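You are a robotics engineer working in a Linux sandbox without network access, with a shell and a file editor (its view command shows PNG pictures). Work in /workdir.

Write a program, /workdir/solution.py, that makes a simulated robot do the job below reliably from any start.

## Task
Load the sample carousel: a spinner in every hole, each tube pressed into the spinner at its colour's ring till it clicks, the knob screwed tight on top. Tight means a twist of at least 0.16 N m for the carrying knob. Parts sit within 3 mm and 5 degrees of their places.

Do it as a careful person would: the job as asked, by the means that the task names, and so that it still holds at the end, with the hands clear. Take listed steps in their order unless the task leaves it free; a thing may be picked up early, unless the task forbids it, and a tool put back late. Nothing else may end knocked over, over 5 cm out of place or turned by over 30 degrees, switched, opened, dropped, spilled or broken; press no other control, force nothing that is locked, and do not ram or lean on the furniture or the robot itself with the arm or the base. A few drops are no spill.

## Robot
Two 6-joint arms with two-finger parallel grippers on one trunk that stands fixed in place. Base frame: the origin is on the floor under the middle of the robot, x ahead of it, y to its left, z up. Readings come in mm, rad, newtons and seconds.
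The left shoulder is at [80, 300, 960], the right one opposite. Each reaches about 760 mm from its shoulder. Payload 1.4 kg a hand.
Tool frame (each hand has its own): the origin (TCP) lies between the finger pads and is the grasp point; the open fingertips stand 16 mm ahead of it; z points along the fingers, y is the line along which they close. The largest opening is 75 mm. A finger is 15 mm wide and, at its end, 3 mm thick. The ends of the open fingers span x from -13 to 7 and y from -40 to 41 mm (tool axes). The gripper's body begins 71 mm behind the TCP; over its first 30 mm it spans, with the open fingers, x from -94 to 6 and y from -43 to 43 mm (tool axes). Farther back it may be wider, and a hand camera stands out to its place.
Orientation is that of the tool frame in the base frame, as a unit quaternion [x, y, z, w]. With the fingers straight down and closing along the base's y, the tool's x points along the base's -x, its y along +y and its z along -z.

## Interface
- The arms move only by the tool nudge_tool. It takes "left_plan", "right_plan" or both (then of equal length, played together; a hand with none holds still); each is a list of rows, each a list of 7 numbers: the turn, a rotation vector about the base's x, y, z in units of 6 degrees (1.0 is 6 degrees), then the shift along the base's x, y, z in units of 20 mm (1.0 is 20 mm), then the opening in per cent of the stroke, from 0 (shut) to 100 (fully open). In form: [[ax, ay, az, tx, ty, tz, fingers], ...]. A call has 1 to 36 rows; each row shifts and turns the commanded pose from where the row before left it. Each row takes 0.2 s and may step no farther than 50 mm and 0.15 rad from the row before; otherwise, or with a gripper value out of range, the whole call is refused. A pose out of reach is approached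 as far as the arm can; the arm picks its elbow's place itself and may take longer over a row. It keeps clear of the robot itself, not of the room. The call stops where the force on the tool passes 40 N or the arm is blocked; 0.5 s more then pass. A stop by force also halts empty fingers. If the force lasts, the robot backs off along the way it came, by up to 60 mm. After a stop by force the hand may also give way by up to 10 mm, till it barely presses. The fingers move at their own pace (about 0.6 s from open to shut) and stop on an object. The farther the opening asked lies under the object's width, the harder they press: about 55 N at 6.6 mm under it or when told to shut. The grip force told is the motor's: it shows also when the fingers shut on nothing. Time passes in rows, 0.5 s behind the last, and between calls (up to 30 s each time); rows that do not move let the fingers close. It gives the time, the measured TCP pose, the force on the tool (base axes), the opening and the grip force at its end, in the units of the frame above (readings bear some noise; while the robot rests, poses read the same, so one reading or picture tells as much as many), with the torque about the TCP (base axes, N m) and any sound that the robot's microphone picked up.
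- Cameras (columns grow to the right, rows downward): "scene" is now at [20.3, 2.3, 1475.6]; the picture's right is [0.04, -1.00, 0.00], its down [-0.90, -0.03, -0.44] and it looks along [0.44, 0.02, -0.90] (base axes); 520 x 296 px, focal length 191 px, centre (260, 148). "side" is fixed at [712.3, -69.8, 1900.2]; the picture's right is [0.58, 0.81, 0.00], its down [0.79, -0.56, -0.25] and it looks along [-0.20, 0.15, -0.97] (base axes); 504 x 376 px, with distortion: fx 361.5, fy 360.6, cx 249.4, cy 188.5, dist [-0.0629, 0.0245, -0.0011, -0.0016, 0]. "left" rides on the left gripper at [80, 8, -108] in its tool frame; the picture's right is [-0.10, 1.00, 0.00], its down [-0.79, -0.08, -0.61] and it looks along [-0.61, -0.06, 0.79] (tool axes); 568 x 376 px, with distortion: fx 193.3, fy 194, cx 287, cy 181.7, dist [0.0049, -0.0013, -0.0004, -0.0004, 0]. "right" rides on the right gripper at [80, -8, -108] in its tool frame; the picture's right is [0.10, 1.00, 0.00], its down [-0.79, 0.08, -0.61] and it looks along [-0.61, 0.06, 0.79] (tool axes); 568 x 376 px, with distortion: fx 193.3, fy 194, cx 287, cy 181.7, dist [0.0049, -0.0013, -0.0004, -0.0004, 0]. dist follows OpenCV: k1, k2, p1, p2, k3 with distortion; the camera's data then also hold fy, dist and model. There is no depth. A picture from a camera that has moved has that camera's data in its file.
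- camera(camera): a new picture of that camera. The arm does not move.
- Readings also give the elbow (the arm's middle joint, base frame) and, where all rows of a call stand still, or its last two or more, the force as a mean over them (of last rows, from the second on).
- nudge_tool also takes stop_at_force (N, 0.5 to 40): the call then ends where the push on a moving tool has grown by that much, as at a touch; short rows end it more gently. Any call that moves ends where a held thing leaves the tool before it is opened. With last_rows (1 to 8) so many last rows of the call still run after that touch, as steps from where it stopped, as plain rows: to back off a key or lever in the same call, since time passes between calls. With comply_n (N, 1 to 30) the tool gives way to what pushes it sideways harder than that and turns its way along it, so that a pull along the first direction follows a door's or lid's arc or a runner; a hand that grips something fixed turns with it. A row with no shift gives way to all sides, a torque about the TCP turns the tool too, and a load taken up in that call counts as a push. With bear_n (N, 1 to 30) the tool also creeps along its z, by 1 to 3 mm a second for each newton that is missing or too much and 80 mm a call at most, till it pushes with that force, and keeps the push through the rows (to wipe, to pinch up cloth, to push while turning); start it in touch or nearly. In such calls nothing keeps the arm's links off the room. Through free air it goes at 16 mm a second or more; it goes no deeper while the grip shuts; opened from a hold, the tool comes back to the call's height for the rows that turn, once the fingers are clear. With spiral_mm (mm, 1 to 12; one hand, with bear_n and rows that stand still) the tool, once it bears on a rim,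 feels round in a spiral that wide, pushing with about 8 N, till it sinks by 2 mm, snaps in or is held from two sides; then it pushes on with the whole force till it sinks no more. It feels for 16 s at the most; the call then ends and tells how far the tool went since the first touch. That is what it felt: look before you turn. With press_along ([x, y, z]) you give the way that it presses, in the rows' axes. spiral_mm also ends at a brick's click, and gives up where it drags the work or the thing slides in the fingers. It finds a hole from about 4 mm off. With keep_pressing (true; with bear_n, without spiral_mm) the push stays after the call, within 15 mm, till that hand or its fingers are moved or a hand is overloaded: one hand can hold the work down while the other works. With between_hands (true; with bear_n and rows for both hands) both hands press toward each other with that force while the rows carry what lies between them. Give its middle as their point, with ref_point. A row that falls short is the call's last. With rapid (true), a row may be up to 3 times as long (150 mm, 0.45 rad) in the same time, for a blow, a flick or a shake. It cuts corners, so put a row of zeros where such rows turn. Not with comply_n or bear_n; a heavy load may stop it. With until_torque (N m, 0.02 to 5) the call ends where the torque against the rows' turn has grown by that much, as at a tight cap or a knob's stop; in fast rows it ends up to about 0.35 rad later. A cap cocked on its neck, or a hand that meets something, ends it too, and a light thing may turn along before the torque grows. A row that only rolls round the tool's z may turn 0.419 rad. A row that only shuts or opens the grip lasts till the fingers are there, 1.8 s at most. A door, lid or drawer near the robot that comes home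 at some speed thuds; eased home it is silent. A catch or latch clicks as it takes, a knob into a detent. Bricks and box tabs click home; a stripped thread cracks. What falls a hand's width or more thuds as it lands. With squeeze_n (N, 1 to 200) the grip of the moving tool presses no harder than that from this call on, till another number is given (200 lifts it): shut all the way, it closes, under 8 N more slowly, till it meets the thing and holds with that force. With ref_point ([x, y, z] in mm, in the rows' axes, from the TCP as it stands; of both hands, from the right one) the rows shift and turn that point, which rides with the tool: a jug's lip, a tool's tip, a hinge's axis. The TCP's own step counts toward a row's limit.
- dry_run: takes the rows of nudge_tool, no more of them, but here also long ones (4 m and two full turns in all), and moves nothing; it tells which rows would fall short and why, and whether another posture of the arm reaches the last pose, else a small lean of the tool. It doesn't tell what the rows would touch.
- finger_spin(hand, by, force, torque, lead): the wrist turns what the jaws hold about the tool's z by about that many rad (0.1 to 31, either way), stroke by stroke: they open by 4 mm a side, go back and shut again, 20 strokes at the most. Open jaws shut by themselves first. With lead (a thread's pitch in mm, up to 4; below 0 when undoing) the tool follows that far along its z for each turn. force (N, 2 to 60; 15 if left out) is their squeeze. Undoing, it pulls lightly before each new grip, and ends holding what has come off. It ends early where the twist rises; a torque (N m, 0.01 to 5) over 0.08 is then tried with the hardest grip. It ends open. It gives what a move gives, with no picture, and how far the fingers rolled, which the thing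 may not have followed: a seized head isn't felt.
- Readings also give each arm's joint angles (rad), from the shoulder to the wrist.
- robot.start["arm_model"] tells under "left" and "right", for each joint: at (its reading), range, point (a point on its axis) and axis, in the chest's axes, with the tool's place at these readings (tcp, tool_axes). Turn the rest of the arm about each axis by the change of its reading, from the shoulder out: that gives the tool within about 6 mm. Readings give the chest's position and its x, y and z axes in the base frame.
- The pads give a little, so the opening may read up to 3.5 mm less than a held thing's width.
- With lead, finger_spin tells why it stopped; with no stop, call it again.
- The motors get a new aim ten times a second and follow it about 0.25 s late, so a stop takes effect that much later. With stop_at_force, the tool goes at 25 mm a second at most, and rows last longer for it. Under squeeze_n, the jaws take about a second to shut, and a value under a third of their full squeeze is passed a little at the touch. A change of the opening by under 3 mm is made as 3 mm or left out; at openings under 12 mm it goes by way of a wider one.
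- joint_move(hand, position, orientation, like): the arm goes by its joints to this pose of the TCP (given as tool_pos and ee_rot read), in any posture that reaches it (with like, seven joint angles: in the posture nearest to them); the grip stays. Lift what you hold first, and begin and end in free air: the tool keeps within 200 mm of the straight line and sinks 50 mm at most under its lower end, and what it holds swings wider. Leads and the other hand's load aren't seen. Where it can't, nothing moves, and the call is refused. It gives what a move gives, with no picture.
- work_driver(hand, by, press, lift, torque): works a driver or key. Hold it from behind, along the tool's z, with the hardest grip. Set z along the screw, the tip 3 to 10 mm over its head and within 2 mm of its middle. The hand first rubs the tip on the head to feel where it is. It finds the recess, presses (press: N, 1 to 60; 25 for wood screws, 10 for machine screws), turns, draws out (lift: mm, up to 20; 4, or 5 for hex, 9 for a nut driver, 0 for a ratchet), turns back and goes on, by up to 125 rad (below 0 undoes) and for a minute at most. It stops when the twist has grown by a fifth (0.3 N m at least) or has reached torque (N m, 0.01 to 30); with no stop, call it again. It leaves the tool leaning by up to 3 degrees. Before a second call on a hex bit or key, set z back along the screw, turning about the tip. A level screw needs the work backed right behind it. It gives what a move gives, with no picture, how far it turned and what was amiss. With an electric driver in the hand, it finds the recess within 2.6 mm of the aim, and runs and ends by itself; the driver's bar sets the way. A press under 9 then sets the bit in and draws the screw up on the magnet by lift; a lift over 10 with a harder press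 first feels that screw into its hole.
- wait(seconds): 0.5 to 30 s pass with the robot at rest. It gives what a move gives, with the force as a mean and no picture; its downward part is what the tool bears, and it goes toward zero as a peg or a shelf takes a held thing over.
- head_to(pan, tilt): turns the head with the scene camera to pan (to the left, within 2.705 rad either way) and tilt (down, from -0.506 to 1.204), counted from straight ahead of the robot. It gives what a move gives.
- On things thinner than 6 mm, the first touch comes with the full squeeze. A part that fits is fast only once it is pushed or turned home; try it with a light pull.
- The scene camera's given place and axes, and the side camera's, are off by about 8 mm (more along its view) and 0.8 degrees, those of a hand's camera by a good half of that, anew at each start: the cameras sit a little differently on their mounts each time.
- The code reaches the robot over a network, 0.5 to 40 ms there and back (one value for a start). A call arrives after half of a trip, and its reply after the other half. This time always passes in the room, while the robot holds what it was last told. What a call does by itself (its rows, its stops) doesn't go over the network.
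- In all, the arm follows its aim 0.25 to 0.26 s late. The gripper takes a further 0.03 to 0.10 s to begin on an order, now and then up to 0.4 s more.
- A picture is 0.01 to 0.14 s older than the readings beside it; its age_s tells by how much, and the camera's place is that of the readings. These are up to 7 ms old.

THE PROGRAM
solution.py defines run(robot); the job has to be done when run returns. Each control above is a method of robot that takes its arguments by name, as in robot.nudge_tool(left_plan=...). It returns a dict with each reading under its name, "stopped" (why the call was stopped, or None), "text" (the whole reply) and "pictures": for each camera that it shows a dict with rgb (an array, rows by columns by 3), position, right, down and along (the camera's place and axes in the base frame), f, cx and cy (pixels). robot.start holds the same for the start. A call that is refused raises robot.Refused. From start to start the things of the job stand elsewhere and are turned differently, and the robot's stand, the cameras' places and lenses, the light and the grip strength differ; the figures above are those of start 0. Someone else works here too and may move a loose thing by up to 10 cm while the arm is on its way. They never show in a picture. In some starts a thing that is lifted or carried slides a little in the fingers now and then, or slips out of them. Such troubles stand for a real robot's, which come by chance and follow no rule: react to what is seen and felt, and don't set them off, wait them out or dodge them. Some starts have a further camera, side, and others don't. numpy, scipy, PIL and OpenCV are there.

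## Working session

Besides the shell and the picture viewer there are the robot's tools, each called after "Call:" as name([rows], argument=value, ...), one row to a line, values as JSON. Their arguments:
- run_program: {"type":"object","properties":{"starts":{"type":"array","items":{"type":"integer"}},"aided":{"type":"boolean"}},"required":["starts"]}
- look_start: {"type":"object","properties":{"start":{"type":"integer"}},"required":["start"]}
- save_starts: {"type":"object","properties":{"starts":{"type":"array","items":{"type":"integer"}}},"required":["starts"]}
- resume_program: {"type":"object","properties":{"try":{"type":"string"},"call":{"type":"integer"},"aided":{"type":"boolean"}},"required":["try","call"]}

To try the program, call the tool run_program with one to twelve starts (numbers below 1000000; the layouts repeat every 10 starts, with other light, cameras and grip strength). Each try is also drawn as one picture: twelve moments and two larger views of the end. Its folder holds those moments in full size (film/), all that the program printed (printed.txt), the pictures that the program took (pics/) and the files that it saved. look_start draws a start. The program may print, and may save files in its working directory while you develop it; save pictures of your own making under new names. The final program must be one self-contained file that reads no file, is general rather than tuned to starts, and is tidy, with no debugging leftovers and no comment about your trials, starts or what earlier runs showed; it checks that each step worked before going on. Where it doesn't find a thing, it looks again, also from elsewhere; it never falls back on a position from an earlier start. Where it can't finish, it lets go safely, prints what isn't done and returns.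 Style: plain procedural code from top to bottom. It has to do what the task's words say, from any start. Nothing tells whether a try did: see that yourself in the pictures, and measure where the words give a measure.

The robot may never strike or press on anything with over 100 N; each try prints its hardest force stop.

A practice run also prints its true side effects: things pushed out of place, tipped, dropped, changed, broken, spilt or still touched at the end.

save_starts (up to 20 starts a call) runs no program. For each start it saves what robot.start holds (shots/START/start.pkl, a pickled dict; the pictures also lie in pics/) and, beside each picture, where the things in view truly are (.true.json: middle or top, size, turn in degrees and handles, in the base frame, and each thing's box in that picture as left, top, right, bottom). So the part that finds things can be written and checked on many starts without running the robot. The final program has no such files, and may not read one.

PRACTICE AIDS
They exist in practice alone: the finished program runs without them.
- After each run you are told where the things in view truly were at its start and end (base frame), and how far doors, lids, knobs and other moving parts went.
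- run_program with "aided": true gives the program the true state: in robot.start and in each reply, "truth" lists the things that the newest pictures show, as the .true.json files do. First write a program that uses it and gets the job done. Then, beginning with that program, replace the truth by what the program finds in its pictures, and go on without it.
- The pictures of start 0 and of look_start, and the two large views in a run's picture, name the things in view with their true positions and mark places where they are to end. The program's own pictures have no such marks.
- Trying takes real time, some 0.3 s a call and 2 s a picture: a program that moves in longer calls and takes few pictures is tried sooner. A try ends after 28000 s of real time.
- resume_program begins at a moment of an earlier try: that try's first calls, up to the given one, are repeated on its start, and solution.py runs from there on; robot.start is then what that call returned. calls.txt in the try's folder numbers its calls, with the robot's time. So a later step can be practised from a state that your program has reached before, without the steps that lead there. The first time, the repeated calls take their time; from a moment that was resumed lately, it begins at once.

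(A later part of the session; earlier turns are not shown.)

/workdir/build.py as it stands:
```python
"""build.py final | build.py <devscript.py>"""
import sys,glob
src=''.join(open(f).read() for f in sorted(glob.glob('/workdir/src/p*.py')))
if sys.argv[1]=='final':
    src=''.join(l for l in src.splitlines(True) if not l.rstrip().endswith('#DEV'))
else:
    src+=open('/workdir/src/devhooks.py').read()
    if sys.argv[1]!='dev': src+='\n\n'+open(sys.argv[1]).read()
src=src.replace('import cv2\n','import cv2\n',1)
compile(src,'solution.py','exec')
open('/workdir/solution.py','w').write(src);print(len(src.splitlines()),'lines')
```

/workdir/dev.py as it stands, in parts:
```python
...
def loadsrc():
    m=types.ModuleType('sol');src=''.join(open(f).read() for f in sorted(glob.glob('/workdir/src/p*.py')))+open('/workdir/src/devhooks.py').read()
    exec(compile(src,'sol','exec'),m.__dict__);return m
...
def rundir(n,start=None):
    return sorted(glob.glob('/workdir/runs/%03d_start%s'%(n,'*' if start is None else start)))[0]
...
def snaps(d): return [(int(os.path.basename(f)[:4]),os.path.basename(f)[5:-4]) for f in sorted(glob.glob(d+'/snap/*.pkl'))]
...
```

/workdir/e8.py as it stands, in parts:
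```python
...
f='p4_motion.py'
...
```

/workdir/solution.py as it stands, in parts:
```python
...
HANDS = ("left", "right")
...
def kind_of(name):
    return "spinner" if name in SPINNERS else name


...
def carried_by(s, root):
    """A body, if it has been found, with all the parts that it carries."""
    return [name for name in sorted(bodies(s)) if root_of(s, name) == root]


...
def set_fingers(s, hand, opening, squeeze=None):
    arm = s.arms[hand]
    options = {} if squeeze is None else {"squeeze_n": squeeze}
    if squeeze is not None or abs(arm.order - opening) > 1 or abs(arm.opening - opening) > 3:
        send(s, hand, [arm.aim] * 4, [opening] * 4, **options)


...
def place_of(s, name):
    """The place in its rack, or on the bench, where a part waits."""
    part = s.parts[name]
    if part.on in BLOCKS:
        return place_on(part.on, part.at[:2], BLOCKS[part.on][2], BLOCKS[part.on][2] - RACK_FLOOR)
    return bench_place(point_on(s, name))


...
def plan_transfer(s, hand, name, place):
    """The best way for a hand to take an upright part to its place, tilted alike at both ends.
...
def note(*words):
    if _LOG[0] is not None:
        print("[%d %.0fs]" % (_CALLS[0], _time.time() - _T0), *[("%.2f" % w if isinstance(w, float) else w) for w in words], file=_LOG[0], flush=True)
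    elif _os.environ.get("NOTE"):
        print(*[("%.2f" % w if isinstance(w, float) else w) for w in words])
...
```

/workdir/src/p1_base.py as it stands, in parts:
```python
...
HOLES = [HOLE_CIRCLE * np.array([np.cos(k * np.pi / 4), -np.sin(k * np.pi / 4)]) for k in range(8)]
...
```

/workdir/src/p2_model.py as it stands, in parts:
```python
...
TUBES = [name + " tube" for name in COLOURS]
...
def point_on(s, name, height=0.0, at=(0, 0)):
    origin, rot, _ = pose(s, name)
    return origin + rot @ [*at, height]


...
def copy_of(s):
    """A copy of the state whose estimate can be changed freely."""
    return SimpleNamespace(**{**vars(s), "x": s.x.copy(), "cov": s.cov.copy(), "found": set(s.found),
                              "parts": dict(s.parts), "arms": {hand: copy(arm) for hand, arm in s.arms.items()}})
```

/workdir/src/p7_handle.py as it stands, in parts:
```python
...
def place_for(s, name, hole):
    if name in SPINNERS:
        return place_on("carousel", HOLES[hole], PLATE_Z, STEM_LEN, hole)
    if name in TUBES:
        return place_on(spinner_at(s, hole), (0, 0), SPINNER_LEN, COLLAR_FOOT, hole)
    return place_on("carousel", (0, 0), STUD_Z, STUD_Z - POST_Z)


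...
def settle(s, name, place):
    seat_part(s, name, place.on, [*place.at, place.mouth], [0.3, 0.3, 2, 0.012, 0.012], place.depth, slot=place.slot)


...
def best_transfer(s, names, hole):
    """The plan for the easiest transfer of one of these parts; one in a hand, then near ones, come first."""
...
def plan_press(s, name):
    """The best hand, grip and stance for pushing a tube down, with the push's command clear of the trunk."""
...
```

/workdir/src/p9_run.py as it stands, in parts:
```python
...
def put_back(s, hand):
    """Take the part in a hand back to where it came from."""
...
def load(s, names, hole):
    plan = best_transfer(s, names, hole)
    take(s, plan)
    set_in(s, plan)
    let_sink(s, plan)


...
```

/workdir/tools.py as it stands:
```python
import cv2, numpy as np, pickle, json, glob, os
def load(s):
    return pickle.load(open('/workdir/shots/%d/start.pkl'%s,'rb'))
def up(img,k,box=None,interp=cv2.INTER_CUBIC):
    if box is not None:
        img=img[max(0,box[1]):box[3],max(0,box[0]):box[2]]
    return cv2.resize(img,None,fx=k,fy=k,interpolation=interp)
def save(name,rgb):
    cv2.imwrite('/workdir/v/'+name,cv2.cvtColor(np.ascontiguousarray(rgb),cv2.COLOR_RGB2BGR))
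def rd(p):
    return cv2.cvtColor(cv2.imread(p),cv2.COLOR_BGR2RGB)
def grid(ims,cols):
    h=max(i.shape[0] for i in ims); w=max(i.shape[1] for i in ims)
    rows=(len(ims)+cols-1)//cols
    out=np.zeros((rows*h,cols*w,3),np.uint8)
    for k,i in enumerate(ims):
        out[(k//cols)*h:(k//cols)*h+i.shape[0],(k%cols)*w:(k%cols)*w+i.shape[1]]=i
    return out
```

```bash
cd /workdir; cat > t46.py <<'EOF'
from dev import *
import itertools,functools
M=loadsrc()
for k in map(int,sys.argv[1:]):
    d=rundir(25,k);c=[c for c,t in snaps(d) if t=='done'][0]
    s=types.SimpleNamespace(**pickle.load(open(d+'/snap/%04d_done.pkl'%c,'rb')));s.tried=[];t0=time.time()
    middle=M.point_on(s,'carousel')*[1,1,0]
    holes=sorted(range(8),key=lambda h:-M.point_on(s,'carousel',0,M.HOLES[h])@middle)
    for h,n in zip(range(8),M.SPINNERS): M.settle(s,n,M.place_for(s,n,h))
    @functools.cache
    def cost(h,done):
        t=M.copy_of(s)
        for d in done: M.settle(t,M.TUBES[d],M.place_for(t,M.TUBES[d],d))
        try:
            p=M.best_transfer(t,[M.TUBES[h]],h);M.settle(t,M.TUBES[h],p.place);return p.cost,M.plan_press(t,M.TUBES[h]).cost,p.depth,p.hand[0]
        except M.Setback: return 99,99,0,''
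    res=[]
    for o in itertools.permutations(holes[:5]):
        c=[cost(h,frozenset(o[:i])) for i,h in enumerate(o)];res.append((round(float(sum(x[0]+x[1] for x in c)),1),o,' '.join('%.1f/%d%s'%(x[0],*x[2:]) for x in c)))
    print(k,'now ',res[0],''.join(n[:2]+' ' for n in sorted(M.TUBES,key=lambda n:s.parts[n].slot)));print(k,'best',min(res),'%.0fs'%(time.time()-t0),flush=True)
EOF
(python t46.py 50 51 52 54 > /tmp/a.txt &) ; python t46.py 56 57 58 61 ; sleep 20; cat /tmp/a.txt
```

```text
56 now  (10.7, (4, 3, 5, 2, 6), '1.9/123r 1.4/123l 2.6/123r 0.5/123l 0.5/123r') bl re pu ye gr or bl wh 
56 best (10.3, (4, 5, 6, 3, 2), '1.9/123r 2.6/123r 0.5/123r 1.0/123l 0.5/123l') 37s
57 now  (11.1, (3, 4, 2, 5, 1), '3.7/24r 1.7/123r 0.5/123l 1.0/123r 0.6/123r') bl re pu ye gr or bl wh 
57 best (10.7, (1, 2, 3, 4, 5), '0.6/123r 0.5/123l 3.7/24r 1.7/123r 0.5/123r') 49s
58 now  (11.6, (3, 4, 2, 5, 1), '3.9/41r 1.6/123r 0.5/123l 1.1/123r 0.9/123r') bl re pu ye gr or bl wh 
58 best (9.9, (4, 1, 3, 2, 5), '1.6/123r 0.9/123r 2.9/123l 0.5/123l 0.5/123r') 49s
61 now  (17.8, (3, 4, 2, 5, 1), '7.5/24r 2.8/41l 0.5/123l 2.0/123r 0.8/123r') bl re pu ye gr or bl wh 
61 best (13.7, (2, 4, 1, 3, 5), '0.6/123l 2.8/41l 0.8/123r 4.9/107l 0.6/123r') 36s
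50 now  (9.4, (3, 4, 2, 5, 1), '2.5/123l 1.0/123r 0.5/123l 1.1/123r 0.6/123r') bl re pu ye gr or bl wh 
50 best (8.8, (3, 1, 2, 4, 5), '2.5/123l 0.6/123r 0.5/123l 1.0/123r 0.5/123r') 40s
51 now  (13.4, (3, 4, 2, 5, 1), '3.1/123l 2.8/41l 0.5/123l 2.0/123r 0.8/123r') bl re pu ye gr or bl wh 
51 best (12.0, (3, 2, 4, 1, 5), '3.1/123l 0.6/123l 2.8/41l 0.8/123r 0.6/123r') 50s
52 now  (11.9, (4, 3, 5, 2, 6), '2.1/123r 2.8/123l 2.3/123r 0.5/123l 0.5/123r') bl re pu ye gr or bl wh 
52 best (9.7, (4, 6, 3, 2, 5), '2.1/123r 0.5/123r 0.9/123l 0.5/123l 1.9/74l') 44sTraceback (most recent call last):
  File "/workdir/t46.py", line 5, in <module>
    d=rundir(25,k);c=[c for c,t in snaps(d) if t=='done'][0]
                     ~~~~~~~~~~~~~~~~~~~~~~~~~~~~~~~~~~~~^^^
IndexError: list index out of range
```

```bash
cd /workdir; rm -f counter.txt; cat > x11.py <<'EOF'
_run, _steps_of, _take, _rise = run, steps_of, take, rise
_N = {"idx": None, "takes": 0, "drop": None}
def _shift(s, name, d):
    note("INJECT shift", name, d)
    s.x[s.index[name][:len(d)]] += d
def _back(s, names):
    if not any(carried_by(s, h) for h in HANDS):
        name = names[0]
        plan = min((plan_transfer(s, h, name, place_of(s, name)) for h in HANDS), key=lambda p: p.cost)
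        take(s, plan)
        s.haunts[name] = s.haunts[name][1], s.haunts[name][1]
    for h in HANDS:
        put_back(s, h)
def steps_of(s):
    steps = _steps_of(s)
    if _N["idx"] in (0, 5):
        steps = [("back", _back, [n]) for n in ("spinner 7", "yellow tube", "knob")] + steps
    return steps
def rise(s, hand, height):
    if _N["drop"]:
        note("INJECT drop", _N["drop"])
        _rise(s, hand, _N["drop"])
        _N["drop"] = None
        set_fingers(s, hand, s.arms[hand].opening + 8)
        _rise(s, hand, max(height - 10, 45))
        set_fingers(s, hand, 0, 25)
        return
    _rise(s, hand, height)
def take(s, plan):
    i, key = _N["idx"], kind_of(plan.name) if plan.name not in TUBES else "tube"
    n = _N[key] = _N.get(key, 0) + 1
    if i == 1 and key == "spinner" and n == 3: _shift(s, "spinner rack", [-45, 55, 0.2])
    if i in (1, 2) and key == "knob" and n == 1: _shift(s, "knob", [-50, -75] if i == 1 else [20, 30])
    if i == 3 and key == "tube" and n == 3: _shift(s, "tube rack", [-50, -40, -0.15])
    if i == 3 and key == "spinner" and n == 3: _N["drop"] = 15
    if i == 4 and key == "tube" and n == 3: _N["drop"] = 15
    if i == 4 and key == "knob" and n == 1: _N["drop"] = 12
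    _take(s, plan)
    if i == 2 and key == "spinner" and n == 4: _shift(s, "carousel", [-40, 50, 0.15])
def run(robot):
    with open("/workdir/counter.txt", "a") as f:
        f.write("%d\n" % _os.getpid())
    _N["idx"] = open("/workdir/counter.txt").read().count("\n") - 1
    print("fault index", _N["idx"], _os.getcwd())
    _run(robot)
EOF
python build.py x11.py; python -m pyflakes solution.py 2>&1 | head
```

```text
2354 lines
python3.13: No module named pyflakes
```

Call:
run_program(starts=[60,63,77,78,70,62,69,71,74,76,84,65])

```text
start 60: the program ran to its end; ended at 2288 s after 1121 calls; force stops 0; side effects: none; picture: runs/026_start60/film.png
truly, at the start (base frame, mm): sample carousel middle [583.0, 21.0, 839.0], turned -91.0 degrees; carousel spinner middle [498.0, 190.0, 783.0], turned 16.0 degrees; carousel spinner middle [484.0, 238.0, 783.0], turned 41.0 degrees; carousel spinner middle [470.0, 286.0, 783.0], turned 66.0 degrees; carousel spinner middle [457.0, 334.0, 783.0], turned 91.0 degrees; carousel spinner middle [549.0, 204.0, 783.0], turned 116.0 degrees; carousel spinner middle [536.0, 252.0, 783.0], turned 141.0 degrees; carousel spinner middle [522.0, 300.0, 783.0], turned 166.0 degrees; carousel spinner middle [509.0, 349.0, 783.0], turned -169.0 degrees; red-capped tube middle [479.0, -233.0, 836.0], turned 17.0 degrees; blue-capped tube middle [414.0, -200.0, 836.0], turned 17.0 degrees; yellow-capped tube middle [451.0, -137.0, 836.0], turned 17.0 degrees; green-capped tube middle [441.0, -296.0, 836.0], turned 17.0 degrees; white-capped tube middle [400.0, -153.0, 836.0], turned 17.0 degrees; purple-capped tube middle [464.0, -185.0, 836.0], turned 17.0 degrees; orange-capped tube middle [427.0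, -248.0, 836.0], turned 17.0 degrees
truly, at the end (base frame, mm): sample carousel middle [583.0, 21.0, 839.0], turned -91.0 degrees; carousel spinner middle [649.0, -8.0, 861.0], turned 45.0 degrees; carousel spinner middle [609.0, -46.0, 861.0], turned 65.0 degrees; carousel spinner middle [612.0, 87.0, 861.0], turned 76.0 degrees; carousel spinner middle [650.0, 47.0, 861.0], turned 24.0 degrees; carousel spinner middle [516.0, -6.0, 861.0], turned 94.0 degrees; carousel spinner middle [517.0, 49.0, 861.0], turned 139.0 degrees; carousel spinner middle [555.0, -45.0, 861.0], turned 124.0 degrees; carousel spinner middle [557.0, 87.0, 861.0], turned 156.0 degrees; red-capped tube middle [517.0, 49.0, 847.0], turned 50.0 degrees; blue-capped tube middle [557.0, 87.0, 847.0], turned 23.0 degrees; yellow-capped tube middle [612.0, 87.0, 847.0], turned 49.0 degrees; green-capped tube middle [650.0, 47.0, 847.0], turned -22.0 degrees; white-capped tube middle [649.0, -8.0, 847.0], turned 61.0 degrees; purple-capped tube middle [609.0, -46.0, 847.0], turned 101.0 degrees; orange-capped tube middle [555.0, -45.0, 847.0], turned 37.0 degrees
fault index 1 /workdir/runs/026_start60
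The carousel is loaded and its knob is tight.

start 63: the program ran to its end; ended at 2120 s after 1046 calls; force stops 0; side effects: none; picture: runs/026_start63/film.png
truly, at the start (base frame, mm): sample carousel middle [571.0, 79.0, 839.0], turned -95.0 degrees; carousel spinner middle [393.0, 276.0, 783.0], turned -39.0 degrees; carousel spinner middle [424.0, 315.0, 783.0], turned -14.0 degrees; carousel spinner middle [456.0, 354.0, 783.0], turned 11.0 degrees; carousel spinner middle [487.0, 393.0, 783.0], turned 36.0 degrees; carousel spinner middle [435.0, 243.0, 783.0], turned 61.0 degrees; carousel spinner middle [466.0, 282.0, 783.0], turned 86.0 degrees; carousel spinner middle [498.0, 320.0, 783.0], turned 111.0 degrees; carousel spinner middle [529.0, 359.0, 783.0], turned 136.0 degrees; red-capped tube middle [517.0, -217.0, 836.0], turned -7.0 degrees; blue-capped tube middle [471.0, -162.0, 836.0], turned -7.0 degrees; yellow-capped tube middle [531.0, -118.0, 836.0], turned -7.0 degrees; green-capped tube middle [458.0, -260.0, 836.0], turned -7.0 degrees; white-capped tube middle [477.0, -112.0, 836.0], turned -7.0 degrees; purple-capped tube middle [523.0, -167.0, 836.0], turned -7.0 degrees; orange-capped tube middle [463.0, -211.0, 836.0], turned -7.0 degrees
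truly, at the end (base frame, mm): sample carousel middle [523.0, 23.0, 839.0], turned -101.0 degrees; carousel spinner middle [593.0, 38.0, 861.0], turned -51.0 degrees; carousel spinner middle [583.0, -16.0, 861.0], turned -59.0 degrees; carousel spinner middle [538.0, -47.0, 861.0], turned -77.0 degrees; carousel spinner middle [484.0, -37.0, 861.0], turned -21.0 degrees; carousel spinner middle [563.0, 84.0, 861.0], turned 30.0 degrees; carousel spinner middle [508.0, 94.0, 861.0], turned 53.0 degrees; carousel spinner middle [462.0, 62.0, 861.0], turned 65.0 degrees; carousel spinner middle [453.0, 8.0, 861.0], turned 90.0 degrees; red-capped tube middle [462.0, 62.0, 847.0], turned 20.0 degrees; blue-capped tube middle [508.0, 94.0, 847.0], turned 22.0 degrees; yellow-capped tube middle [563.0, 84.0, 847.0], turned -4.0 degrees; green-capped tube middle [593.0, 38.0, 847.0], turned -40.0 degrees; white-capped tube middle [583.0, -16.0, 847.0], turned 14.0 degrees; purple-capped tube middle [538.0, -47.0, 847.0], turned 24.0 degrees; orange-capped tube middle [484.0, -37.0, 847.0], turned 9.0 degrees
fault index 2 /workdir/runs/026_start63
The carousel is loaded and its knob is tight.

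start 77: the program ran to its end; ended at 2494 s after 1242 calls; force stops 0; side effects: none; picture: runs/026_start77/film.png
truly, at the start (base frame, mm): sample carousel middle [589.0, 31.0, 839.0], turned -87.0 degrees; carousel spinner middle [425.0, 229.0, 783.0], turned -7.0 degrees; carousel spinner middle [431.0, 279.0, 783.0], turned 18.0 degrees; carousel spinner middle [437.0, 329.0, 783.0], turned 43.0 degrees; carousel spinner middle [443.0, 378.0, 783.0], turned 68.0 degrees; carousel spinner middle [479.0, 223.0, 783.0], turned 93.0 degrees; carousel spinner middle [485.0, 272.0, 783.0], turned 118.0 degrees; carousel spinner middle [491.0, 322.0, 783.0], turned 143.0 degrees; carousel spinner middle [497.0, 372.0, 783.0], turned 168.0 degrees; red-capped tube middle [518.0, -262.0, 836.0], turned 35.0 degrees; blue-capped tube middle [447.0, -251.0, 836.0], turned 35.0 degrees; yellow-capped tube middle [462.0, -179.0, 836.0], turned 35.0 degrees; green-capped tube middle [502.0, -334.0, 836.0], turned 35.0 degrees; white-capped tube middle [418.0, -210.0, 836.0], turned 35.0 degrees; purple-capped tube middle [489.0, -221.0, 836.0], turned 35.0 degrees; orange-capped tube middle [474.0, -293.0, 836.0], turned 35.0 degrees
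truly, at the end (base frame, mm): sample carousel middle [586.0, 30.0, 839.0], turned -90.0 degrees; carousel spinner middle [652.0, 57.0, 861.0], turned -61.0 degrees; carousel spinner middle [652.0, 2.0, 861.0], turned -3.0 degrees; carousel spinner middle [613.0, 96.0, 861.0], turned 23.0 degrees; carousel spinner middle [558.0, 96.0, 861.0], turned 34.0 degrees; carousel spinner middle [613.0, -36.0, 861.0], turned 63.0 degrees; carousel spinner middle [558.0, -36.0, 861.0], turned 96.0 degrees; carousel spinner middle [519.0, 58.0, 861.0], turned 120.0 degrees; carousel spinner middle [519.0, 3.0, 861.0], turned 122.0 degrees; red-capped tube middle [519.0, 58.0, 847.0], turned 69.0 degrees; blue-capped tube middle [558.0, 96.0, 847.0], turned 62.0 degrees; yellow-capped tube middle [613.0, 96.0, 847.0], turned 53.0 degrees; green-capped tube middle [652.0, 57.0, 847.0], turned 42.0 degrees; white-capped tube middle [652.0, 2.0, 847.0], turned 44.0 degrees; purple-capped tube middle [613.0, -36.0, 847.0], turned 88.0 degrees; orange-capped tube middle [558.0, -36.0, 847.0], turned 64.0 degrees
fault index 0 /workdir/runs/026_start77
The carousel is loaded and its knob is tight.

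start 78: the program ran to its end; ended at 2218 s after 1084 calls; force stops 0; side effects: none; picture: runs/026_start78/film.png
truly, at the start (base frame, mm): sample carousel middle [584.0, 59.0, 839.0], turned -90.0 degrees; carousel spinner middle [472.0, 210.0, 783.0], turned 11.0 degrees; carousel spinner middle [463.0, 259.0, 783.0], turned 36.0 degrees; carousel spinner middle [454.0, 308.0, 783.0], turned 61.0 degrees; carousel spinner middle [444.0, 357.0, 783.0], turned 86.0 degrees; carousel spinner middle [525.0, 220.0, 783.0], turned 111.0 degrees; carousel spinner middle [516.0, 269.0, 783.0], turned 136.0 degrees; carousel spinner middle [507.0, 318.0, 783.0], turned 161.0 degrees; carousel spinner middle [498.0, 367.0, 783.0], turned -174.0 degrees; red-capped tube middle [477.0, -226.0, 836.0], turned 32.0 degrees; blue-capped tube middle [407.0, -212.0, 836.0], turned 32.0 degrees; yellow-capped tube middle [427.0, -141.0, 836.0], turned 32.0 degrees; green-capped tube middle [458.0, -297.0, 836.0], turned 32.0 degrees; white-capped tube middle [381.0, -169.0, 836.0], turned 32.0 degrees; purple-capped tube middle [451.0, -184.0, 836.0], turned 32.0 degrees; orange-capped tube middle [431.0, -255.0, 836.0], turned 32.0 degrees
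truly, at the end (base frame, mm): sample carousel middle [583.0, 59.0, 839.0], turned -90.0 degrees; carousel spinner middle [610.0, -7.0, 861.0], turned 31.0 degrees; carousel spinner middle [611.0, 126.0, 861.0], turned 10.0 degrees; carousel spinner middle [649.0, 31.0, 861.0], turned 26.0 degrees; carousel spinner middle [650.0, 86.0, 861.0], turned 10.0 degrees; carousel spinner middle [517.0, 31.0, 861.0], turned 92.0 degrees; carousel spinner middle [517.0, 86.0, 861.0], turned 100.0 degrees; carousel spinner middle [556.0, -8.0, 861.0], turned 124.0 degrees; carousel spinner middle [557.0, 126.0, 861.0], turned 160.0 degrees; red-capped tube middle [517.0, 86.0, 847.0], turned 60.0 degrees; blue-capped tube middle [557.0, 126.0, 847.0], turned 78.0 degrees; yellow-capped tube middle [611.0, 126.0, 847.0], turned 61.0 degrees; green-capped tube middle [650.0, 86.0, 847.0], turned 36.0 degrees; white-capped tube middle [649.0, 31.0, 847.0], turned 101.0 degrees; purple-capped tube middle [610.0, -7.0, 847.0], turned 93.0 degrees; orange-capped tube middle [556.0, -8.0, 847.0], turned 51.0 degrees
fault index 10 /workdir/runs/026_start78
The carousel is loaded and its knob is tight.

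start 70: the program ran to its end; ended at 2050 s after 1031 calls; force stops 0; side effects: none; picture: runs/026_start70/film.png
truly, at the start (base frame, mm): sample carousel middle [583.0, 21.0, 839.0], turned -91.0 degrees; carousel spinner middle [498.0, 190.0, 783.0], turned 16.0 degrees; carousel spinner middle [484.0, 238.0, 783.0], turned 41.0 degrees; carousel spinner middle [470.0, 286.0, 783.0], turned 66.0 degrees; carousel spinner middle [457.0, 334.0, 783.0], turned 91.0 degrees; carousel spinner middle [549.0, 204.0, 783.0], turned 116.0 degrees; carousel spinner middle [536.0, 252.0, 783.0], turned 141.0 degrees; carousel spinner middle [522.0, 300.0, 783.0], turned 166.0 degrees; carousel spinner middle [509.0, 349.0, 783.0], turned -169.0 degrees; red-capped tube middle [479.0, -233.0, 836.0], turned 17.0 degrees; blue-capped tube middle [414.0, -200.0, 836.0], turned 17.0 degrees; yellow-capped tube middle [451.0, -137.0, 836.0], turned 17.0 degrees; green-capped tube middle [441.0, -296.0, 836.0], turned 17.0 degrees; white-capped tube middle [400.0, -153.0, 836.0], turned 17.0 degrees; purple-capped tube middle [464.0, -185.0, 836.0], turned 17.0 degrees; orange-capped tube middle [427.0, -248.0, 836.0], turned 17.0 degrees
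truly, at the end (base frame, mm): sample carousel middle [522.0, -35.0, 839.0], turned -99.0 degrees; carousel spinner middle [560.0, 26.0, 861.0], turned -13.0 degrees; carousel spinner middle [540.0, -105.0, 861.0], turned -5.0 degrees; carousel spinner middle [592.0, -18.0, 861.0], turned -17.0 degrees; carousel spinner middle [583.0, -73.0, 861.0], turned 55.0 degrees; carousel spinner middle [461.0, 3.0, 861.0], turned 83.0 degrees; carousel spinner middle [452.0, -52.0, 861.0], turned 117.0 degrees; carousel spinner middle [506.0, 35.0, 861.0], turned 114.0 degrees; carousel spinner middle [485.0, -96.0, 861.0], turned 144.0 degrees; red-capped tube middle [461.0, 3.0, 847.0], turned 37.0 degrees; blue-capped tube middle [506.0, 35.0, 847.0], turned 31.0 degrees; yellow-capped tube middle [560.0, 26.0, 847.0], turned 15.0 degrees; green-capped tube middle [592.0, -18.0, 847.0], turned 65.0 degrees; white-capped tube middle [583.0, -73.0, 847.0], turned 33.0 degrees; purple-capped tube middle [540.0, -105.0, 847.0], turned 14.0 degrees; orange-capped tube middle [485.0, -96.0, 847.0], turned 24.0 degrees
fault index 6 /workdir/runs/026_start70
The carousel is loaded and its knob is tight.

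start 62: the program ran to its end; ended at 2428 s after 1198 calls; force stops 0; side effects: none; picture: runs/026_start62/film.png
truly, at the start (base frame, mm): sample carousel middle [611.0, 26.0, 839.0], turned -87.0 degrees; carousel spinner middle [449.0, 211.0, 783.0], turned 22.0 degrees; carousel spinner middle [431.0, 257.0, 783.0], turned 47.0 degrees; carousel spinner middle [412.0, 304.0, 783.0], turned 72.0 degrees; carousel spinner middle [393.0, 350.0, 783.0], turned 97.0 degrees; carousel spinner middle [499.0, 231.0, 783.0], turned 122.0 degrees; carousel spinner middle [481.0, 278.0, 783.0], turned 147.0 degrees; carousel spinner middle [462.0, 324.0, 783.0], turned 172.0 degrees; carousel spinner middle [443.0, 370.0, 783.0], turned -163.0 degrees; red-capped tube middle [527.0, -250.0, 836.0], turned 7.0 degrees; blue-capped tube middle [470.0, -207.0, 836.0], turned 7.0 degrees; yellow-capped tube middle [517.0, -151.0, 836.0], turned 7.0 degrees; green-capped tube middle [480.0, -306.0, 836.0], turned 7.0 degrees; white-capped tube middle [463.0, -158.0, 836.0], turned 7.0 degrees; purple-capped tube middle [521.0, -200.0, 836.0], turned 7.0 degrees; orange-capped tube middle [474.0, -257.0, 836.0], turned 7.0 degrees
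truly, at the end (base frame, mm): sample carousel middle [611.0, 32.0, 839.0], turned -96.0 degrees; carousel spinner middle [674.0, -3.0, 861.0], turned -9.0 degrees; carousel spinner middle [680.0, 52.0, 861.0], turned -45.0 degrees; carousel spinner middle [577.0, -32.0, 861.0], turned 24.0 degrees; carousel spinner middle [645.0, 95.0, 861.0], turned 50.0 degrees; carousel spinner middle [632.0, -38.0, 861.0], turned 67.0 degrees; carousel spinner middle [547.0, 65.0, 861.0], turned 108.0 degrees; carousel spinner middle [542.0, 11.0, 861.0], turned 114.0 degrees; carousel spinner middle [590.0, 101.0, 861.0], turned 146.0 degrees; red-capped tube middle [547.0, 65.0, 847.0], turned 33.0 degrees; blue-capped tube middle [590.0, 101.0, 847.0], turned 25.0 degrees; yellow-capped tube middle [645.0, 95.0, 847.0], turned 15.0 degrees; green-capped tube middle [680.0, 52.0, 847.0], turned -21.0 degrees; white-capped tube middle [674.0, -3.0, 847.0], turned 74.0 degrees; purple-capped tube middle [632.0, -38.0, 847.0], turned 26.0 degrees; orange-capped tube middle [577.0, -32.0, 847.0], turned 16.0 degrees
fault index 4 /workdir/runs/026_start62
The carousel is loaded and its knob is tight.

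start 69: the program ran to its end; ended at 2003 s after 993 calls; force stops 0; side effects: none; picture: runs/026_start69/film.png
truly, at the start (base frame, mm): sample carousel middle [364.0, 433.0, 839.0], turned -48.0 degrees; carousel spinner middle [216.0, 563.0, 783.0], turned 31.0 degrees; carousel spinner middle [190.0, 606.0, 783.0], turned 56.0 degrees; carousel spinner middle [164.0, 649.0, 783.0], turned 81.0 degrees; carousel spinner middle [138.0, 692.0, 783.0], turned 106.0 degrees; carousel spinner middle [262.0, 591.0, 783.0], turned 131.0 degrees; carousel spinner middle [236.0, 634.0, 783.0], turned 156.0 degrees; carousel spinner middle [211.0, 677.0, 783.0], turned -179.0 degrees; carousel spinner middle [185.0, 720.0, 783.0], turned -154.0 degrees; red-capped tube middle [496.0, 159.0, 836.0], turned 22.0 degrees; blue-capped tube middle [429.0, 184.0, 836.0], turned 22.0 degrees; yellow-capped tube middle [460.0, 251.0, 836.0], turned 22.0 degrees; green-capped tube middle [465.0, 92.0, 836.0], turned 22.0 degrees; white-capped tube middle [410.0, 231.0, 836.0], turned 22.0 degrees; purple-capped tube middle [477.0, 205.0, 836.0], turned 22.0 degrees; orange-capped tube middle [446.0, 138.0, 836.0], turned 22.0 degrees
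truly, at the end (base frame, mm): sample carousel middle [364.0, 432.0, 839.0], turned -48.0 degrees; carousel spinner middle [395.0, 497.0, 861.0], turned 38.0 degrees; carousel spinner middle [432.0, 456.0, 861.0], turned 0.0 degrees; carousel spinner middle [429.0, 401.0, 861.0], turned -6.0 degrees; carousel spinner middle [387.0, 364.0, 861.0], turned 38.0 degrees; carousel spinner middle [340.0, 501.0, 861.0], turned 75.0 degrees; carousel spinner middle [299.0, 463.0, 861.0], turned 110.0 degrees; carousel spinner middle [295.0, 409.0, 861.0], turned 126.0 degrees; carousel spinner middle [332.0, 367.0, 861.0], turned 153.0 degrees; red-capped tube middle [295.0, 409.0, 847.0], turned 65.0 degrees; blue-capped tube middle [299.0, 463.0, 847.0], turned 74.0 degrees; yellow-capped tube middle [340.0, 501.0, 847.0], turned 43.0 degrees; white-capped tube middle [432.0, 456.0, 847.0], turned 52.0 degrees; purple-capped tube middle [429.0, 401.0, 847.0], turned 37.0 degrees; orange-capped tube middle [387.0, 364.0, 847.0], turned 55.0 degrees; black-capped tube middle [332.0, 367.0, 847.0], turned 55.0 degrees
fault index 3 /workdir/runs/026_start69
The carousel is loaded and its knob is tight.

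start 71: the program ran to its end; ended at 1259 s after 634 calls; force stops 0; side effects: none; picture: runs/026_start71/film.png
truly, at the start (base frame, mm): sample carousel middle [629.0, 33.0, 839.0], turned -89.0 degrees; carousel spinner middle [531.0, 201.0, 783.0], turned 10.0 degrees; carousel spinner middle [522.0, 250.0, 783.0], turned 35.0 degrees; carousel spinner middle [513.0, 299.0, 783.0], turned 60.0 degrees; carousel spinner middle [505.0, 348.0, 783.0], turned 85.0 degrees; carousel spinner middle [584.0, 210.0, 783.0], turned 110.0 degrees; carousel spinner middle [576.0, 259.0, 783.0], turned 135.0 degrees; carousel spinner middle [567.0, 309.0, 783.0], turned 160.0 degrees; carousel spinner middle [558.0, 358.0, 783.0], turned -175.0 degrees; red-capped tube middle [507.0, -262.0, 836.0], turned 7.0 degrees; blue-capped tube middle [448.0, -220.0, 836.0], turned 7.0 degrees; yellow-capped tube middle [495.0, -163.0, 836.0], turned 7.0 degrees; green-capped tube middle [462.0, -322.0, 836.0], turned 11.0 degrees; white-capped tube middle [441.0, -170.0, 836.0], turned 6.0 degrees; purple-capped tube middle [501.0, -213.0, 836.0], turned 8.0 degrees; orange-capped tube middle [454.0, -273.0, 836.0], turned 16.0 degrees
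truly, at the end (base frame, mm): sample carousel middle [629.0, 33.0, 839.0], turned -89.0 degrees; carousel spinner middle [658.0, -34.0, 861.0], turned 7.0 degrees; carousel spinner middle [656.0, 100.0, 861.0], turned 9.0 degrees; carousel spinner middle [695.0, 7.0, 861.0], turned 25.0 degrees; carousel spinner middle [694.0, 62.0, 861.0], turned 22.0 degrees; carousel spinner middle [563.0, 4.0, 861.0], turned 88.0 degrees; carousel spinner middle [562.0, 59.0, 861.0], turned 100.0 degrees; carousel spinner middle [602.0, -35.0, 861.0], turned 142.0 degrees; carousel spinner middle [600.0, 99.0, 861.0], turned 158.0 degrees; red-capped tube middle [507.0, -262.0, 836.0], turned 7.0 degrees; blue-capped tube middle [448.0, -220.0, 836.0], turned 7.0 degrees; yellow-capped tube middle [497.0, -166.0, 836.0], turned 9.0 degrees; white-capped tube middle [441.0, -170.0, 836.0], turned 6.0 degrees; purple-capped tube middle [501.0, -214.0, 836.0], turned 8.0 degrees; orange-capped tube middle [454.0, -273.0, 836.0], turned 16.0 degrees; black-capped tube middle [514.0, -312.0, 836.0], turned 7.0 degrees
fault index 5 /workdir/runs/026_start71
Stopped, as the green tube got away and was not found. Not done: set the green tube in; press the green tube home; set the white tube in; press the white tube home; set the yellow tube in; press the yellow tube home; set the purple tube in; press the purple tube home; set the blue tube in; press the blue tube home; set the orange tube in; press the orange tube home; set the red tube in; press the red tube home; set the black tube in; press the black tube home; set the knob on; tighten the knob

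start 74: the program ran to its end; ended at 2179 s after 1072 calls; force stops 0; side effects: none; picture: runs/026_start74/film.png
truly, at the start (base frame, mm): sample carousel middle [616.0, 48.0, 839.0], turned -93.0 degrees; carousel spinner middle [511.0, 241.0, 783.0], turned 21.0 degrees; carousel spinner middle [493.0, 288.0, 783.0], turned 46.0 degrees; carousel spinner middle [475.0, 334.0, 783.0], turned 71.0 degrees; carousel spinner middle [457.0, 381.0, 783.0], turned 96.0 degrees; carousel spinner middle [561.0, 260.0, 783.0], turned 121.0 degrees; carousel spinner middle [543.0, 307.0, 783.0], turned 146.0 degrees; carousel spinner middle [526.0, 354.0, 783.0], turned 171.0 degrees; carousel spinner middle [508.0, 400.0, 783.0], turned -164.0 degrees; red-capped tube middle [521.0, -285.0, 836.0], turned 3.0 degrees; blue-capped tube middle [466.0, -238.0, 836.0], turned 3.0 degrees; yellow-capped tube middle [517.0, -185.0, 836.0], turned 3.0 degrees; green-capped tube middle [469.0, -338.0, 836.0], turned 3.0 degrees; white-capped tube middle [463.0, -188.0, 836.0], turned 3.0 degrees; purple-capped tube middle [517.0, -235.0, 836.0], turned 3.0 degrees; orange-capped tube middle [466.0, -288.0, 836.0], turned 3.0 degrees
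truly, at the end (base frame, mm): sample carousel middle [598.0, -29.0, 839.0], turned -100.0 degrees; carousel spinner middle [658.0, -68.0, 861.0], turned -1.0 degrees; carousel spinner middle [613.0, -100.0, 861.0], turned 10.0 degrees; carousel spinner middle [668.0, -14.0, 861.0], turned -15.0 degrees; carousel spinner middle [636.0, 31.0, 861.0], turned 56.0 degrees; carousel spinner middle [528.0, -45.0, 861.0], turned 80.0 degrees; carousel spinner middle [537.0, 10.0, 861.0], turned 100.0 degrees; carousel spinner middle [559.0, -90.0, 861.0], turned 112.0 degrees; carousel spinner middle [582.0, 41.0, 861.0], turned 134.0 degrees; red-capped tube middle [537.0, 10.0, 847.0], turned 24.0 degrees; blue-capped tube middle [582.0, 41.0, 847.0], turned 19.0 degrees; yellow-capped tube middle [636.0, 31.0, 847.0], turned 21.0 degrees; green-capped tube middle [668.0, -14.0, 847.0], turned 30.0 degrees; white-capped tube middle [658.0, -68.0, 847.0], turned 23.0 degrees; purple-capped tube middle [613.0, -100.0, 847.0], turned 79.0 degrees; orange-capped tube middle [559.0, -90.0, 847.0], turned 13.0 degrees
fault index 9 /workdir/runs/026_start74
The carousel is loaded and its knob is tight.

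start 76: the program ran to its end; ended at 417 s after 185 calls; force stops 0; side effects: none; picture: runs/026_start76/film.png
truly, at the start (base frame, mm): sample carousel middle [628.0, 22.0, 839.0], turned -87.0 degrees; carousel spinner middle [481.0, 241.0, 783.0], turned 19.0 degrees; carousel spinner middle [464.0, 288.0, 783.0], turned 44.0 degrees; carousel spinner middle [448.0, 335.0, 783.0], turned 69.0 degrees; carousel spinner middle [431.0, 382.0, 783.0], turned 94.0 degrees; carousel spinner middle [532.0, 258.0, 783.0], turned 119.0 degrees; carousel spinner middle [515.0, 306.0, 783.0], turned 144.0 degrees; carousel spinner middle [499.0, 353.0, 783.0], turned 169.0 degrees; carousel spinner middle [482.0, 400.0, 783.0], turned -166.0 degrees; red-capped tube middle [546.0, -256.0, 836.0], turned -6.0 degrees; blue-capped tube middle [499.0, -202.0, 836.0], turned -6.0 degrees; yellow-capped tube middle [557.0, -158.0, 836.0], turned -6.0 degrees; green-capped tube middle [487.0, -301.0, 836.0], turned -6.0 degrees; white-capped tube middle [504.0, -152.0, 836.0], turned -6.0 degrees; purple-capped tube middle [550.0, -207.0, 836.0], turned -6.0 degrees; orange-capped tube middle [492.0, -251.0, 836.0], turned -6.0 degrees
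truly, at the end (base frame, mm): sample carousel middle [628.0, 22.0, 839.0], turned -87.0 degrees; carousel spinner middle [660.0, 97.0, 763.0], turned 26.0 degrees; carousel spinner middle [464.0, 288.0, 783.0], turned 44.0 degrees; carousel spinner middle [448.0, 335.0, 783.0], turned 69.0 degrees; carousel spinner middle [431.0, 382.0, 783.0], turned 94.0 degrees; carousel spinner middle [532.0, 258.0, 783.0], turned 119.0 degrees; carousel spinner middle [515.0, 305.0, 783.0], turned 144.0 degrees; carousel spinner middle [499.0, 353.0, 783.0], turned 169.0 degrees; carousel spinner middle [482.0, 400.0, 783.0], turned -166.0 degrees; red-capped tube middle [546.0, -256.0, 836.0], turned -6.0 degrees; blue-capped tube middle [499.0, -202.0, 836.0], turned -6.0 degrees; yellow-capped tube middle [557.0, -158.0, 836.0], turned -6.0 degrees; green-capped tube middle [487.0, -301.0, 836.0], turned -6.0 degrees; white-capped tube middle [504.0, -152.0, 836.0], turned -6.0 degrees; purple-capped tube middle [550.0, -207.0, 836.0], turned -6.0 degrees; orange-capped tube middle [492.0, -251.0, 836.0], turned -6.0 degrees
fault index 8 /workdir/runs/026_start76
Stopped, as the spinner 5 got away and was not found. Not done: set a spinner at the white ring; set a spinner at the green ring; set a spinner at the purple ring; set a spinner at the yellow ring; set a spinner at the orange ring; set a spinner at the blue ring; set a spinner at the black ring; set a spinner at the red ring; set the white tube in; press the white tube home; set the green tube in; press the green tube home; set the purple tube in; press the purple tube home; set the yellow tube in; press the yellow tube home; set the orange tube in; press the orange tube home; set the blue tube in; press the blue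 tube home; set the black tube in; press the black tube home; set the red tube in; press the red tube home; set the knob on; tighten the knob

start 84: the program ran to its end; ended at 2519 s after 1227 calls; force stops 0; side effects: none; picture: runs/026_start84/film.png
truly, at the start (base frame, mm): sample carousel middle [616.0, 48.0, 839.0], turned -93.0 degrees; carousel spinner middle [511.0, 241.0, 783.0], turned 21.0 degrees; carousel spinner middle [493.0, 288.0, 783.0], turned 46.0 degrees; carousel spinner middle [475.0, 334.0, 783.0], turned 71.0 degrees; carousel spinner middle [457.0, 381.0, 783.0], turned 96.0 degrees; carousel spinner middle [561.0, 260.0, 783.0], turned 121.0 degrees; carousel spinner middle [543.0, 307.0, 783.0], turned 146.0 degrees; carousel spinner middle [526.0, 354.0, 783.0], turned 171.0 degrees; carousel spinner middle [508.0, 400.0, 783.0], turned -164.0 degrees; red-capped tube middle [521.0, -285.0, 836.0], turned 3.0 degrees; blue-capped tube middle [466.0, -238.0, 836.0], turned 3.0 degrees; yellow-capped tube middle [517.0, -185.0, 836.0], turned 3.0 degrees; green-capped tube middle [469.0, -338.0, 836.0], turned 3.0 degrees; white-capped tube middle [463.0, -188.0, 836.0], turned 3.0 degrees; purple-capped tube middle [517.0, -235.0, 836.0], turned 3.0 degrees; orange-capped tube middle [466.0, -288.0, 836.0], turned 3.0 degrees
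truly, at the end (base frame, mm): sample carousel middle [611.0, 46.0, 839.0], turned -98.0 degrees; carousel spinner middle [672.0, 9.0, 861.0], turned 0.0 degrees; carousel spinner middle [629.0, -23.0, 861.0], turned 42.0 degrees; carousel spinner middle [647.0, 108.0, 861.0], turned 24.0 degrees; carousel spinner middle [680.0, 65.0, 861.0], turned 40.0 degrees; carousel spinner middle [542.0, 29.0, 861.0], turned 89.0 degrees; carousel spinner middle [549.0, 82.0, 861.0], turned 102.0 degrees; carousel spinner middle [574.0, -16.0, 861.0], turned 121.0 degrees; carousel spinner middle [593.0, 116.0, 861.0], turned 147.0 degrees; red-capped tube middle [549.0, 82.0, 847.0], turned 32.0 degrees; blue-capped tube middle [593.0, 116.0, 847.0], turned 28.0 degrees; yellow-capped tube middle [647.0, 108.0, 847.0], turned 25.0 degrees; green-capped tube middle [680.0, 65.0, 847.0], turned -48.0 degrees; white-capped tube middle [672.0, 9.0, 847.0], turned 59.0 degrees; purple-capped tube middle [629.0, -23.0, 847.0], turned 79.0 degrees; orange-capped tube middle [574.0, -16.0, 847.0], turned 24.0 degrees
fault index 11 /workdir/runs/026_start84
The carousel is loaded and its knob is tight.

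start 65: the program ran to its end; ended at 2215 s after 1087 calls; force stops 0; side effects: none; picture: runs/026_start65/film.png
truly, at the start (base frame, mm): sample carousel middle [605.0, 30.0, 839.0], turned -86.0 degrees; carousel spinner middle [411.0, 224.0, 783.0], turned -5.0 degrees; carousel spinner middle [415.0, 274.0, 783.0], turned 20.0 degrees; carousel spinner middle [420.0, 323.0, 783.0], turned 45.0 degrees; carousel spinner middle [424.0, 373.0, 783.0], turned 70.0 degrees; carousel spinner middle [465.0, 219.0, 783.0], turned 95.0 degrees; carousel spinner middle [469.0, 269.0, 783.0], turned 120.0 degrees; carousel spinner middle [473.0, 319.0, 783.0], turned 145.0 degrees; carousel spinner middle [477.0, 369.0, 783.0], turned 170.0 degrees; red-capped tube middle [430.0, -217.0, 836.0], turned -1.0 degrees; blue-capped tube middle [374.0, -169.0, 836.0], turned -1.0 degrees; yellow-capped tube middle [427.0, -117.0, 836.0], turned 5.0 degrees; green-capped tube middle [380.0, -270.0, 836.0], turned 6.0 degrees; white-capped tube middle [374.0, -120.0, 836.0], turned 1.0 degrees; purple-capped tube middle [430.0, -167.0, 836.0], turned 2.0 degrees; orange-capped tube middle [376.0, -220.0, 836.0], turned 2.0 degrees
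truly, at the end (base frame, mm): sample carousel middle [597.0, 28.0, 839.0], turned -92.0 degrees; carousel spinner middle [663.0, -1.0, 861.0], turned -10.0 degrees; carousel spinner middle [627.0, 94.0, 861.0], turned -3.0 degrees; carousel spinner middle [568.0, -38.0, 861.0], turned 10.0 degrees; carousel spinner middle [665.0, 53.0, 861.0], turned 16.0 degrees; carousel spinner middle [623.0, -39.0, 861.0], turned 64.0 degrees; carousel spinner middle [572.0, 95.0, 861.0], turned 97.0 degrees; carousel spinner middle [530.0, 3.0, 861.0], turned 105.0 degrees; carousel spinner middle [532.0, 58.0, 861.0], turned 127.0 degrees; red-capped tube middle [532.0, 58.0, 847.0], turned 19.0 degrees; blue-capped tube middle [572.0, 95.0, 847.0], turned -23.0 degrees; yellow-capped tube middle [627.0, 94.0, 847.0], turned 25.0 degrees; white-capped tube middle [663.0, -1.0, 847.0], turned 74.0 degrees; purple-capped tube middle [623.0, -39.0, 847.0], turned 59.0 degrees; orange-capped tube middle [568.0, -38.0, 847.0], turned -1.0 degrees; black-capped tube middle [530.0, 3.0, 847.0], turned 28.0 degrees
fault index 7 /workdir/runs/026_start65
The carousel is loaded and its knob is tight.
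```

```bash
cd /workdir; for s in 60 63 77 78 70 62 69 71 74 76 84 65; do echo "== $s"; grep -h "SETBACK\|INJECT\|FAILED\|PUT BACK\|KNOB\|heard: [^s]" runs/026_start$s/log.txt | cut -c1-130; done
```

```text
== 60
[108 335s] INJECT shift spinner rack [-45, 55, 0.2]
[111 346s] SETBACK load_spinner (2,) the spinner rack is not where it was 
[826 2444s] INJECT shift knob [-50, -75]
[830 2454s] SETBACK start_knob () the knob is not where it was 
[1119 3474s] KNOB 0.43
== 63
[138 419s] INJECT shift carousel [-40, 50, 0.15]
[139 421s] SETBACK load_spinner (5,) the carousel is not where it was 
[773 2286s] INJECT shift knob [20, 30]
[777 2300s] SETBACK start_knob () the knob is not where it was 
[1044 3293s] KNOB 0.55
== 77
[45 147s] PUT BACK spinner 7 [25.  26.5] 0.09 48.00 37.00
[81 241s] PUT BACK yellow tube [ 75.  -26.5] 0.37 54.00 52.00
[142 447s] PUT BACK knob [403.51 -34.35] 0.11 42.00 -2.00
[529 1502s] SETBACK press ('white tube',) the right hand met something 
[1240 3703s] KNOB 0.61
== 78
[340 980s] TEXT nudge_tool None ['heard: thud']
[1082 3322s] KNOB 0.89
== 70
[1028 3052s] KNOB 0.29
== 62
[445 1237s] INJECT drop 15
[449 1243s] SETBACK load_tube (5,) the purple tube is not between the fingers 
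[636 1768s] SETBACK press ('orange tube',) the fingers did not get round the orange tube 
[857 2387s] INJECT drop 12
[861 2394s] SETBACK start_knob () the knob is not between the fingers 
[1196 3532s] KNOB 0.29
== 69
[150 435s] INJECT drop 15
[154 444s] SETBACK load_spinner (2,) the spinner 1 is not between the fingers 
[458 1293s] INJECT shift tube rack [-50, -40, -0.15]
[462 1303s] SETBACK load_tube (2,) the tube rack is not where it was 
[991 3059s] KNOB 0.49
== 71
[45 137s] PUT BACK spinner 7 [25.  26.5] 0.07 57.00 37.00
[77 230s] PUT BACK yellow tube [ 75.  -26.5] 0.07 39.00 52.00
[113 326s] PUT BACK knob [440.58  94.74] 0.09 45.00 -2.00
[503 1344s] SETBACK load_tube (3,) the green tube does not sit in its place 
[521 1377s] SETBACK load_tube (3,) the green tube got away and was not found 
[540 1426s] SETBACK load_tube (3,) the green tube got away and was not found 
[559 1475s] SETBACK load_tube (3,) the green tube got away and was not found 
[577 1527s] SETBACK load_tube (3,) the green tube got away and was not found 
[596 1575s] SETBACK load_tube (3,) the green tube got away and was not found 
[615 1617s] SETBACK load_tube (3,) the green tube got away and was not found 
[633 1660s] SETBACK load_tube (3,) the green tube got away and was not found 
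[633 1660s] FAILED the green tube got away and was not found Traceback (most recent call last):
== 74
[801 2305s] SETBACK start_knob () the right arm stopped: the other arm was in its way 
[1069 3218s] KNOB 0.40
== 76
[50 154s] TEXT nudge_tool stopped in row 10 (right hand): the held thing left the tool; the commanded pose is now the measured one
[51 154s] SETBACK load_spinner (4,) the right arm stopped: stopped in row 10 (right hand): the held thing left the tool; the comma
[70 204s] SETBACK load_spinner (4,) the spinner 5 got away and was not found 
[90 260s] SETBACK load_spinner (4,) the spinner 5 got away and was not found 
[109 309s] SETBACK load_spinner (4,) the spinner 5 got away and was not found 
[127 359s] SETBACK load_spinner (4,) the spinner 5 got away and was not found 
[146 409s] SETBACK load_spinner (4,) the spinner 5 got away and was not found 
[165 457s] SETBACK load_spinner (4,) the spinner 5 got away and was not found 
[183 504s] SETBACK load_spinner (4,) the spinner 5 got away and was not found 
[183 504s] FAILED the spinner 5 got away and was not found Traceback (most recent call last):
== 84
[430 1209s] TEXT nudge_tool None ['heard: thud']
[1225 3700s] KNOB 0.47
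== 65
[1084 3311s] KNOB 0.36
```

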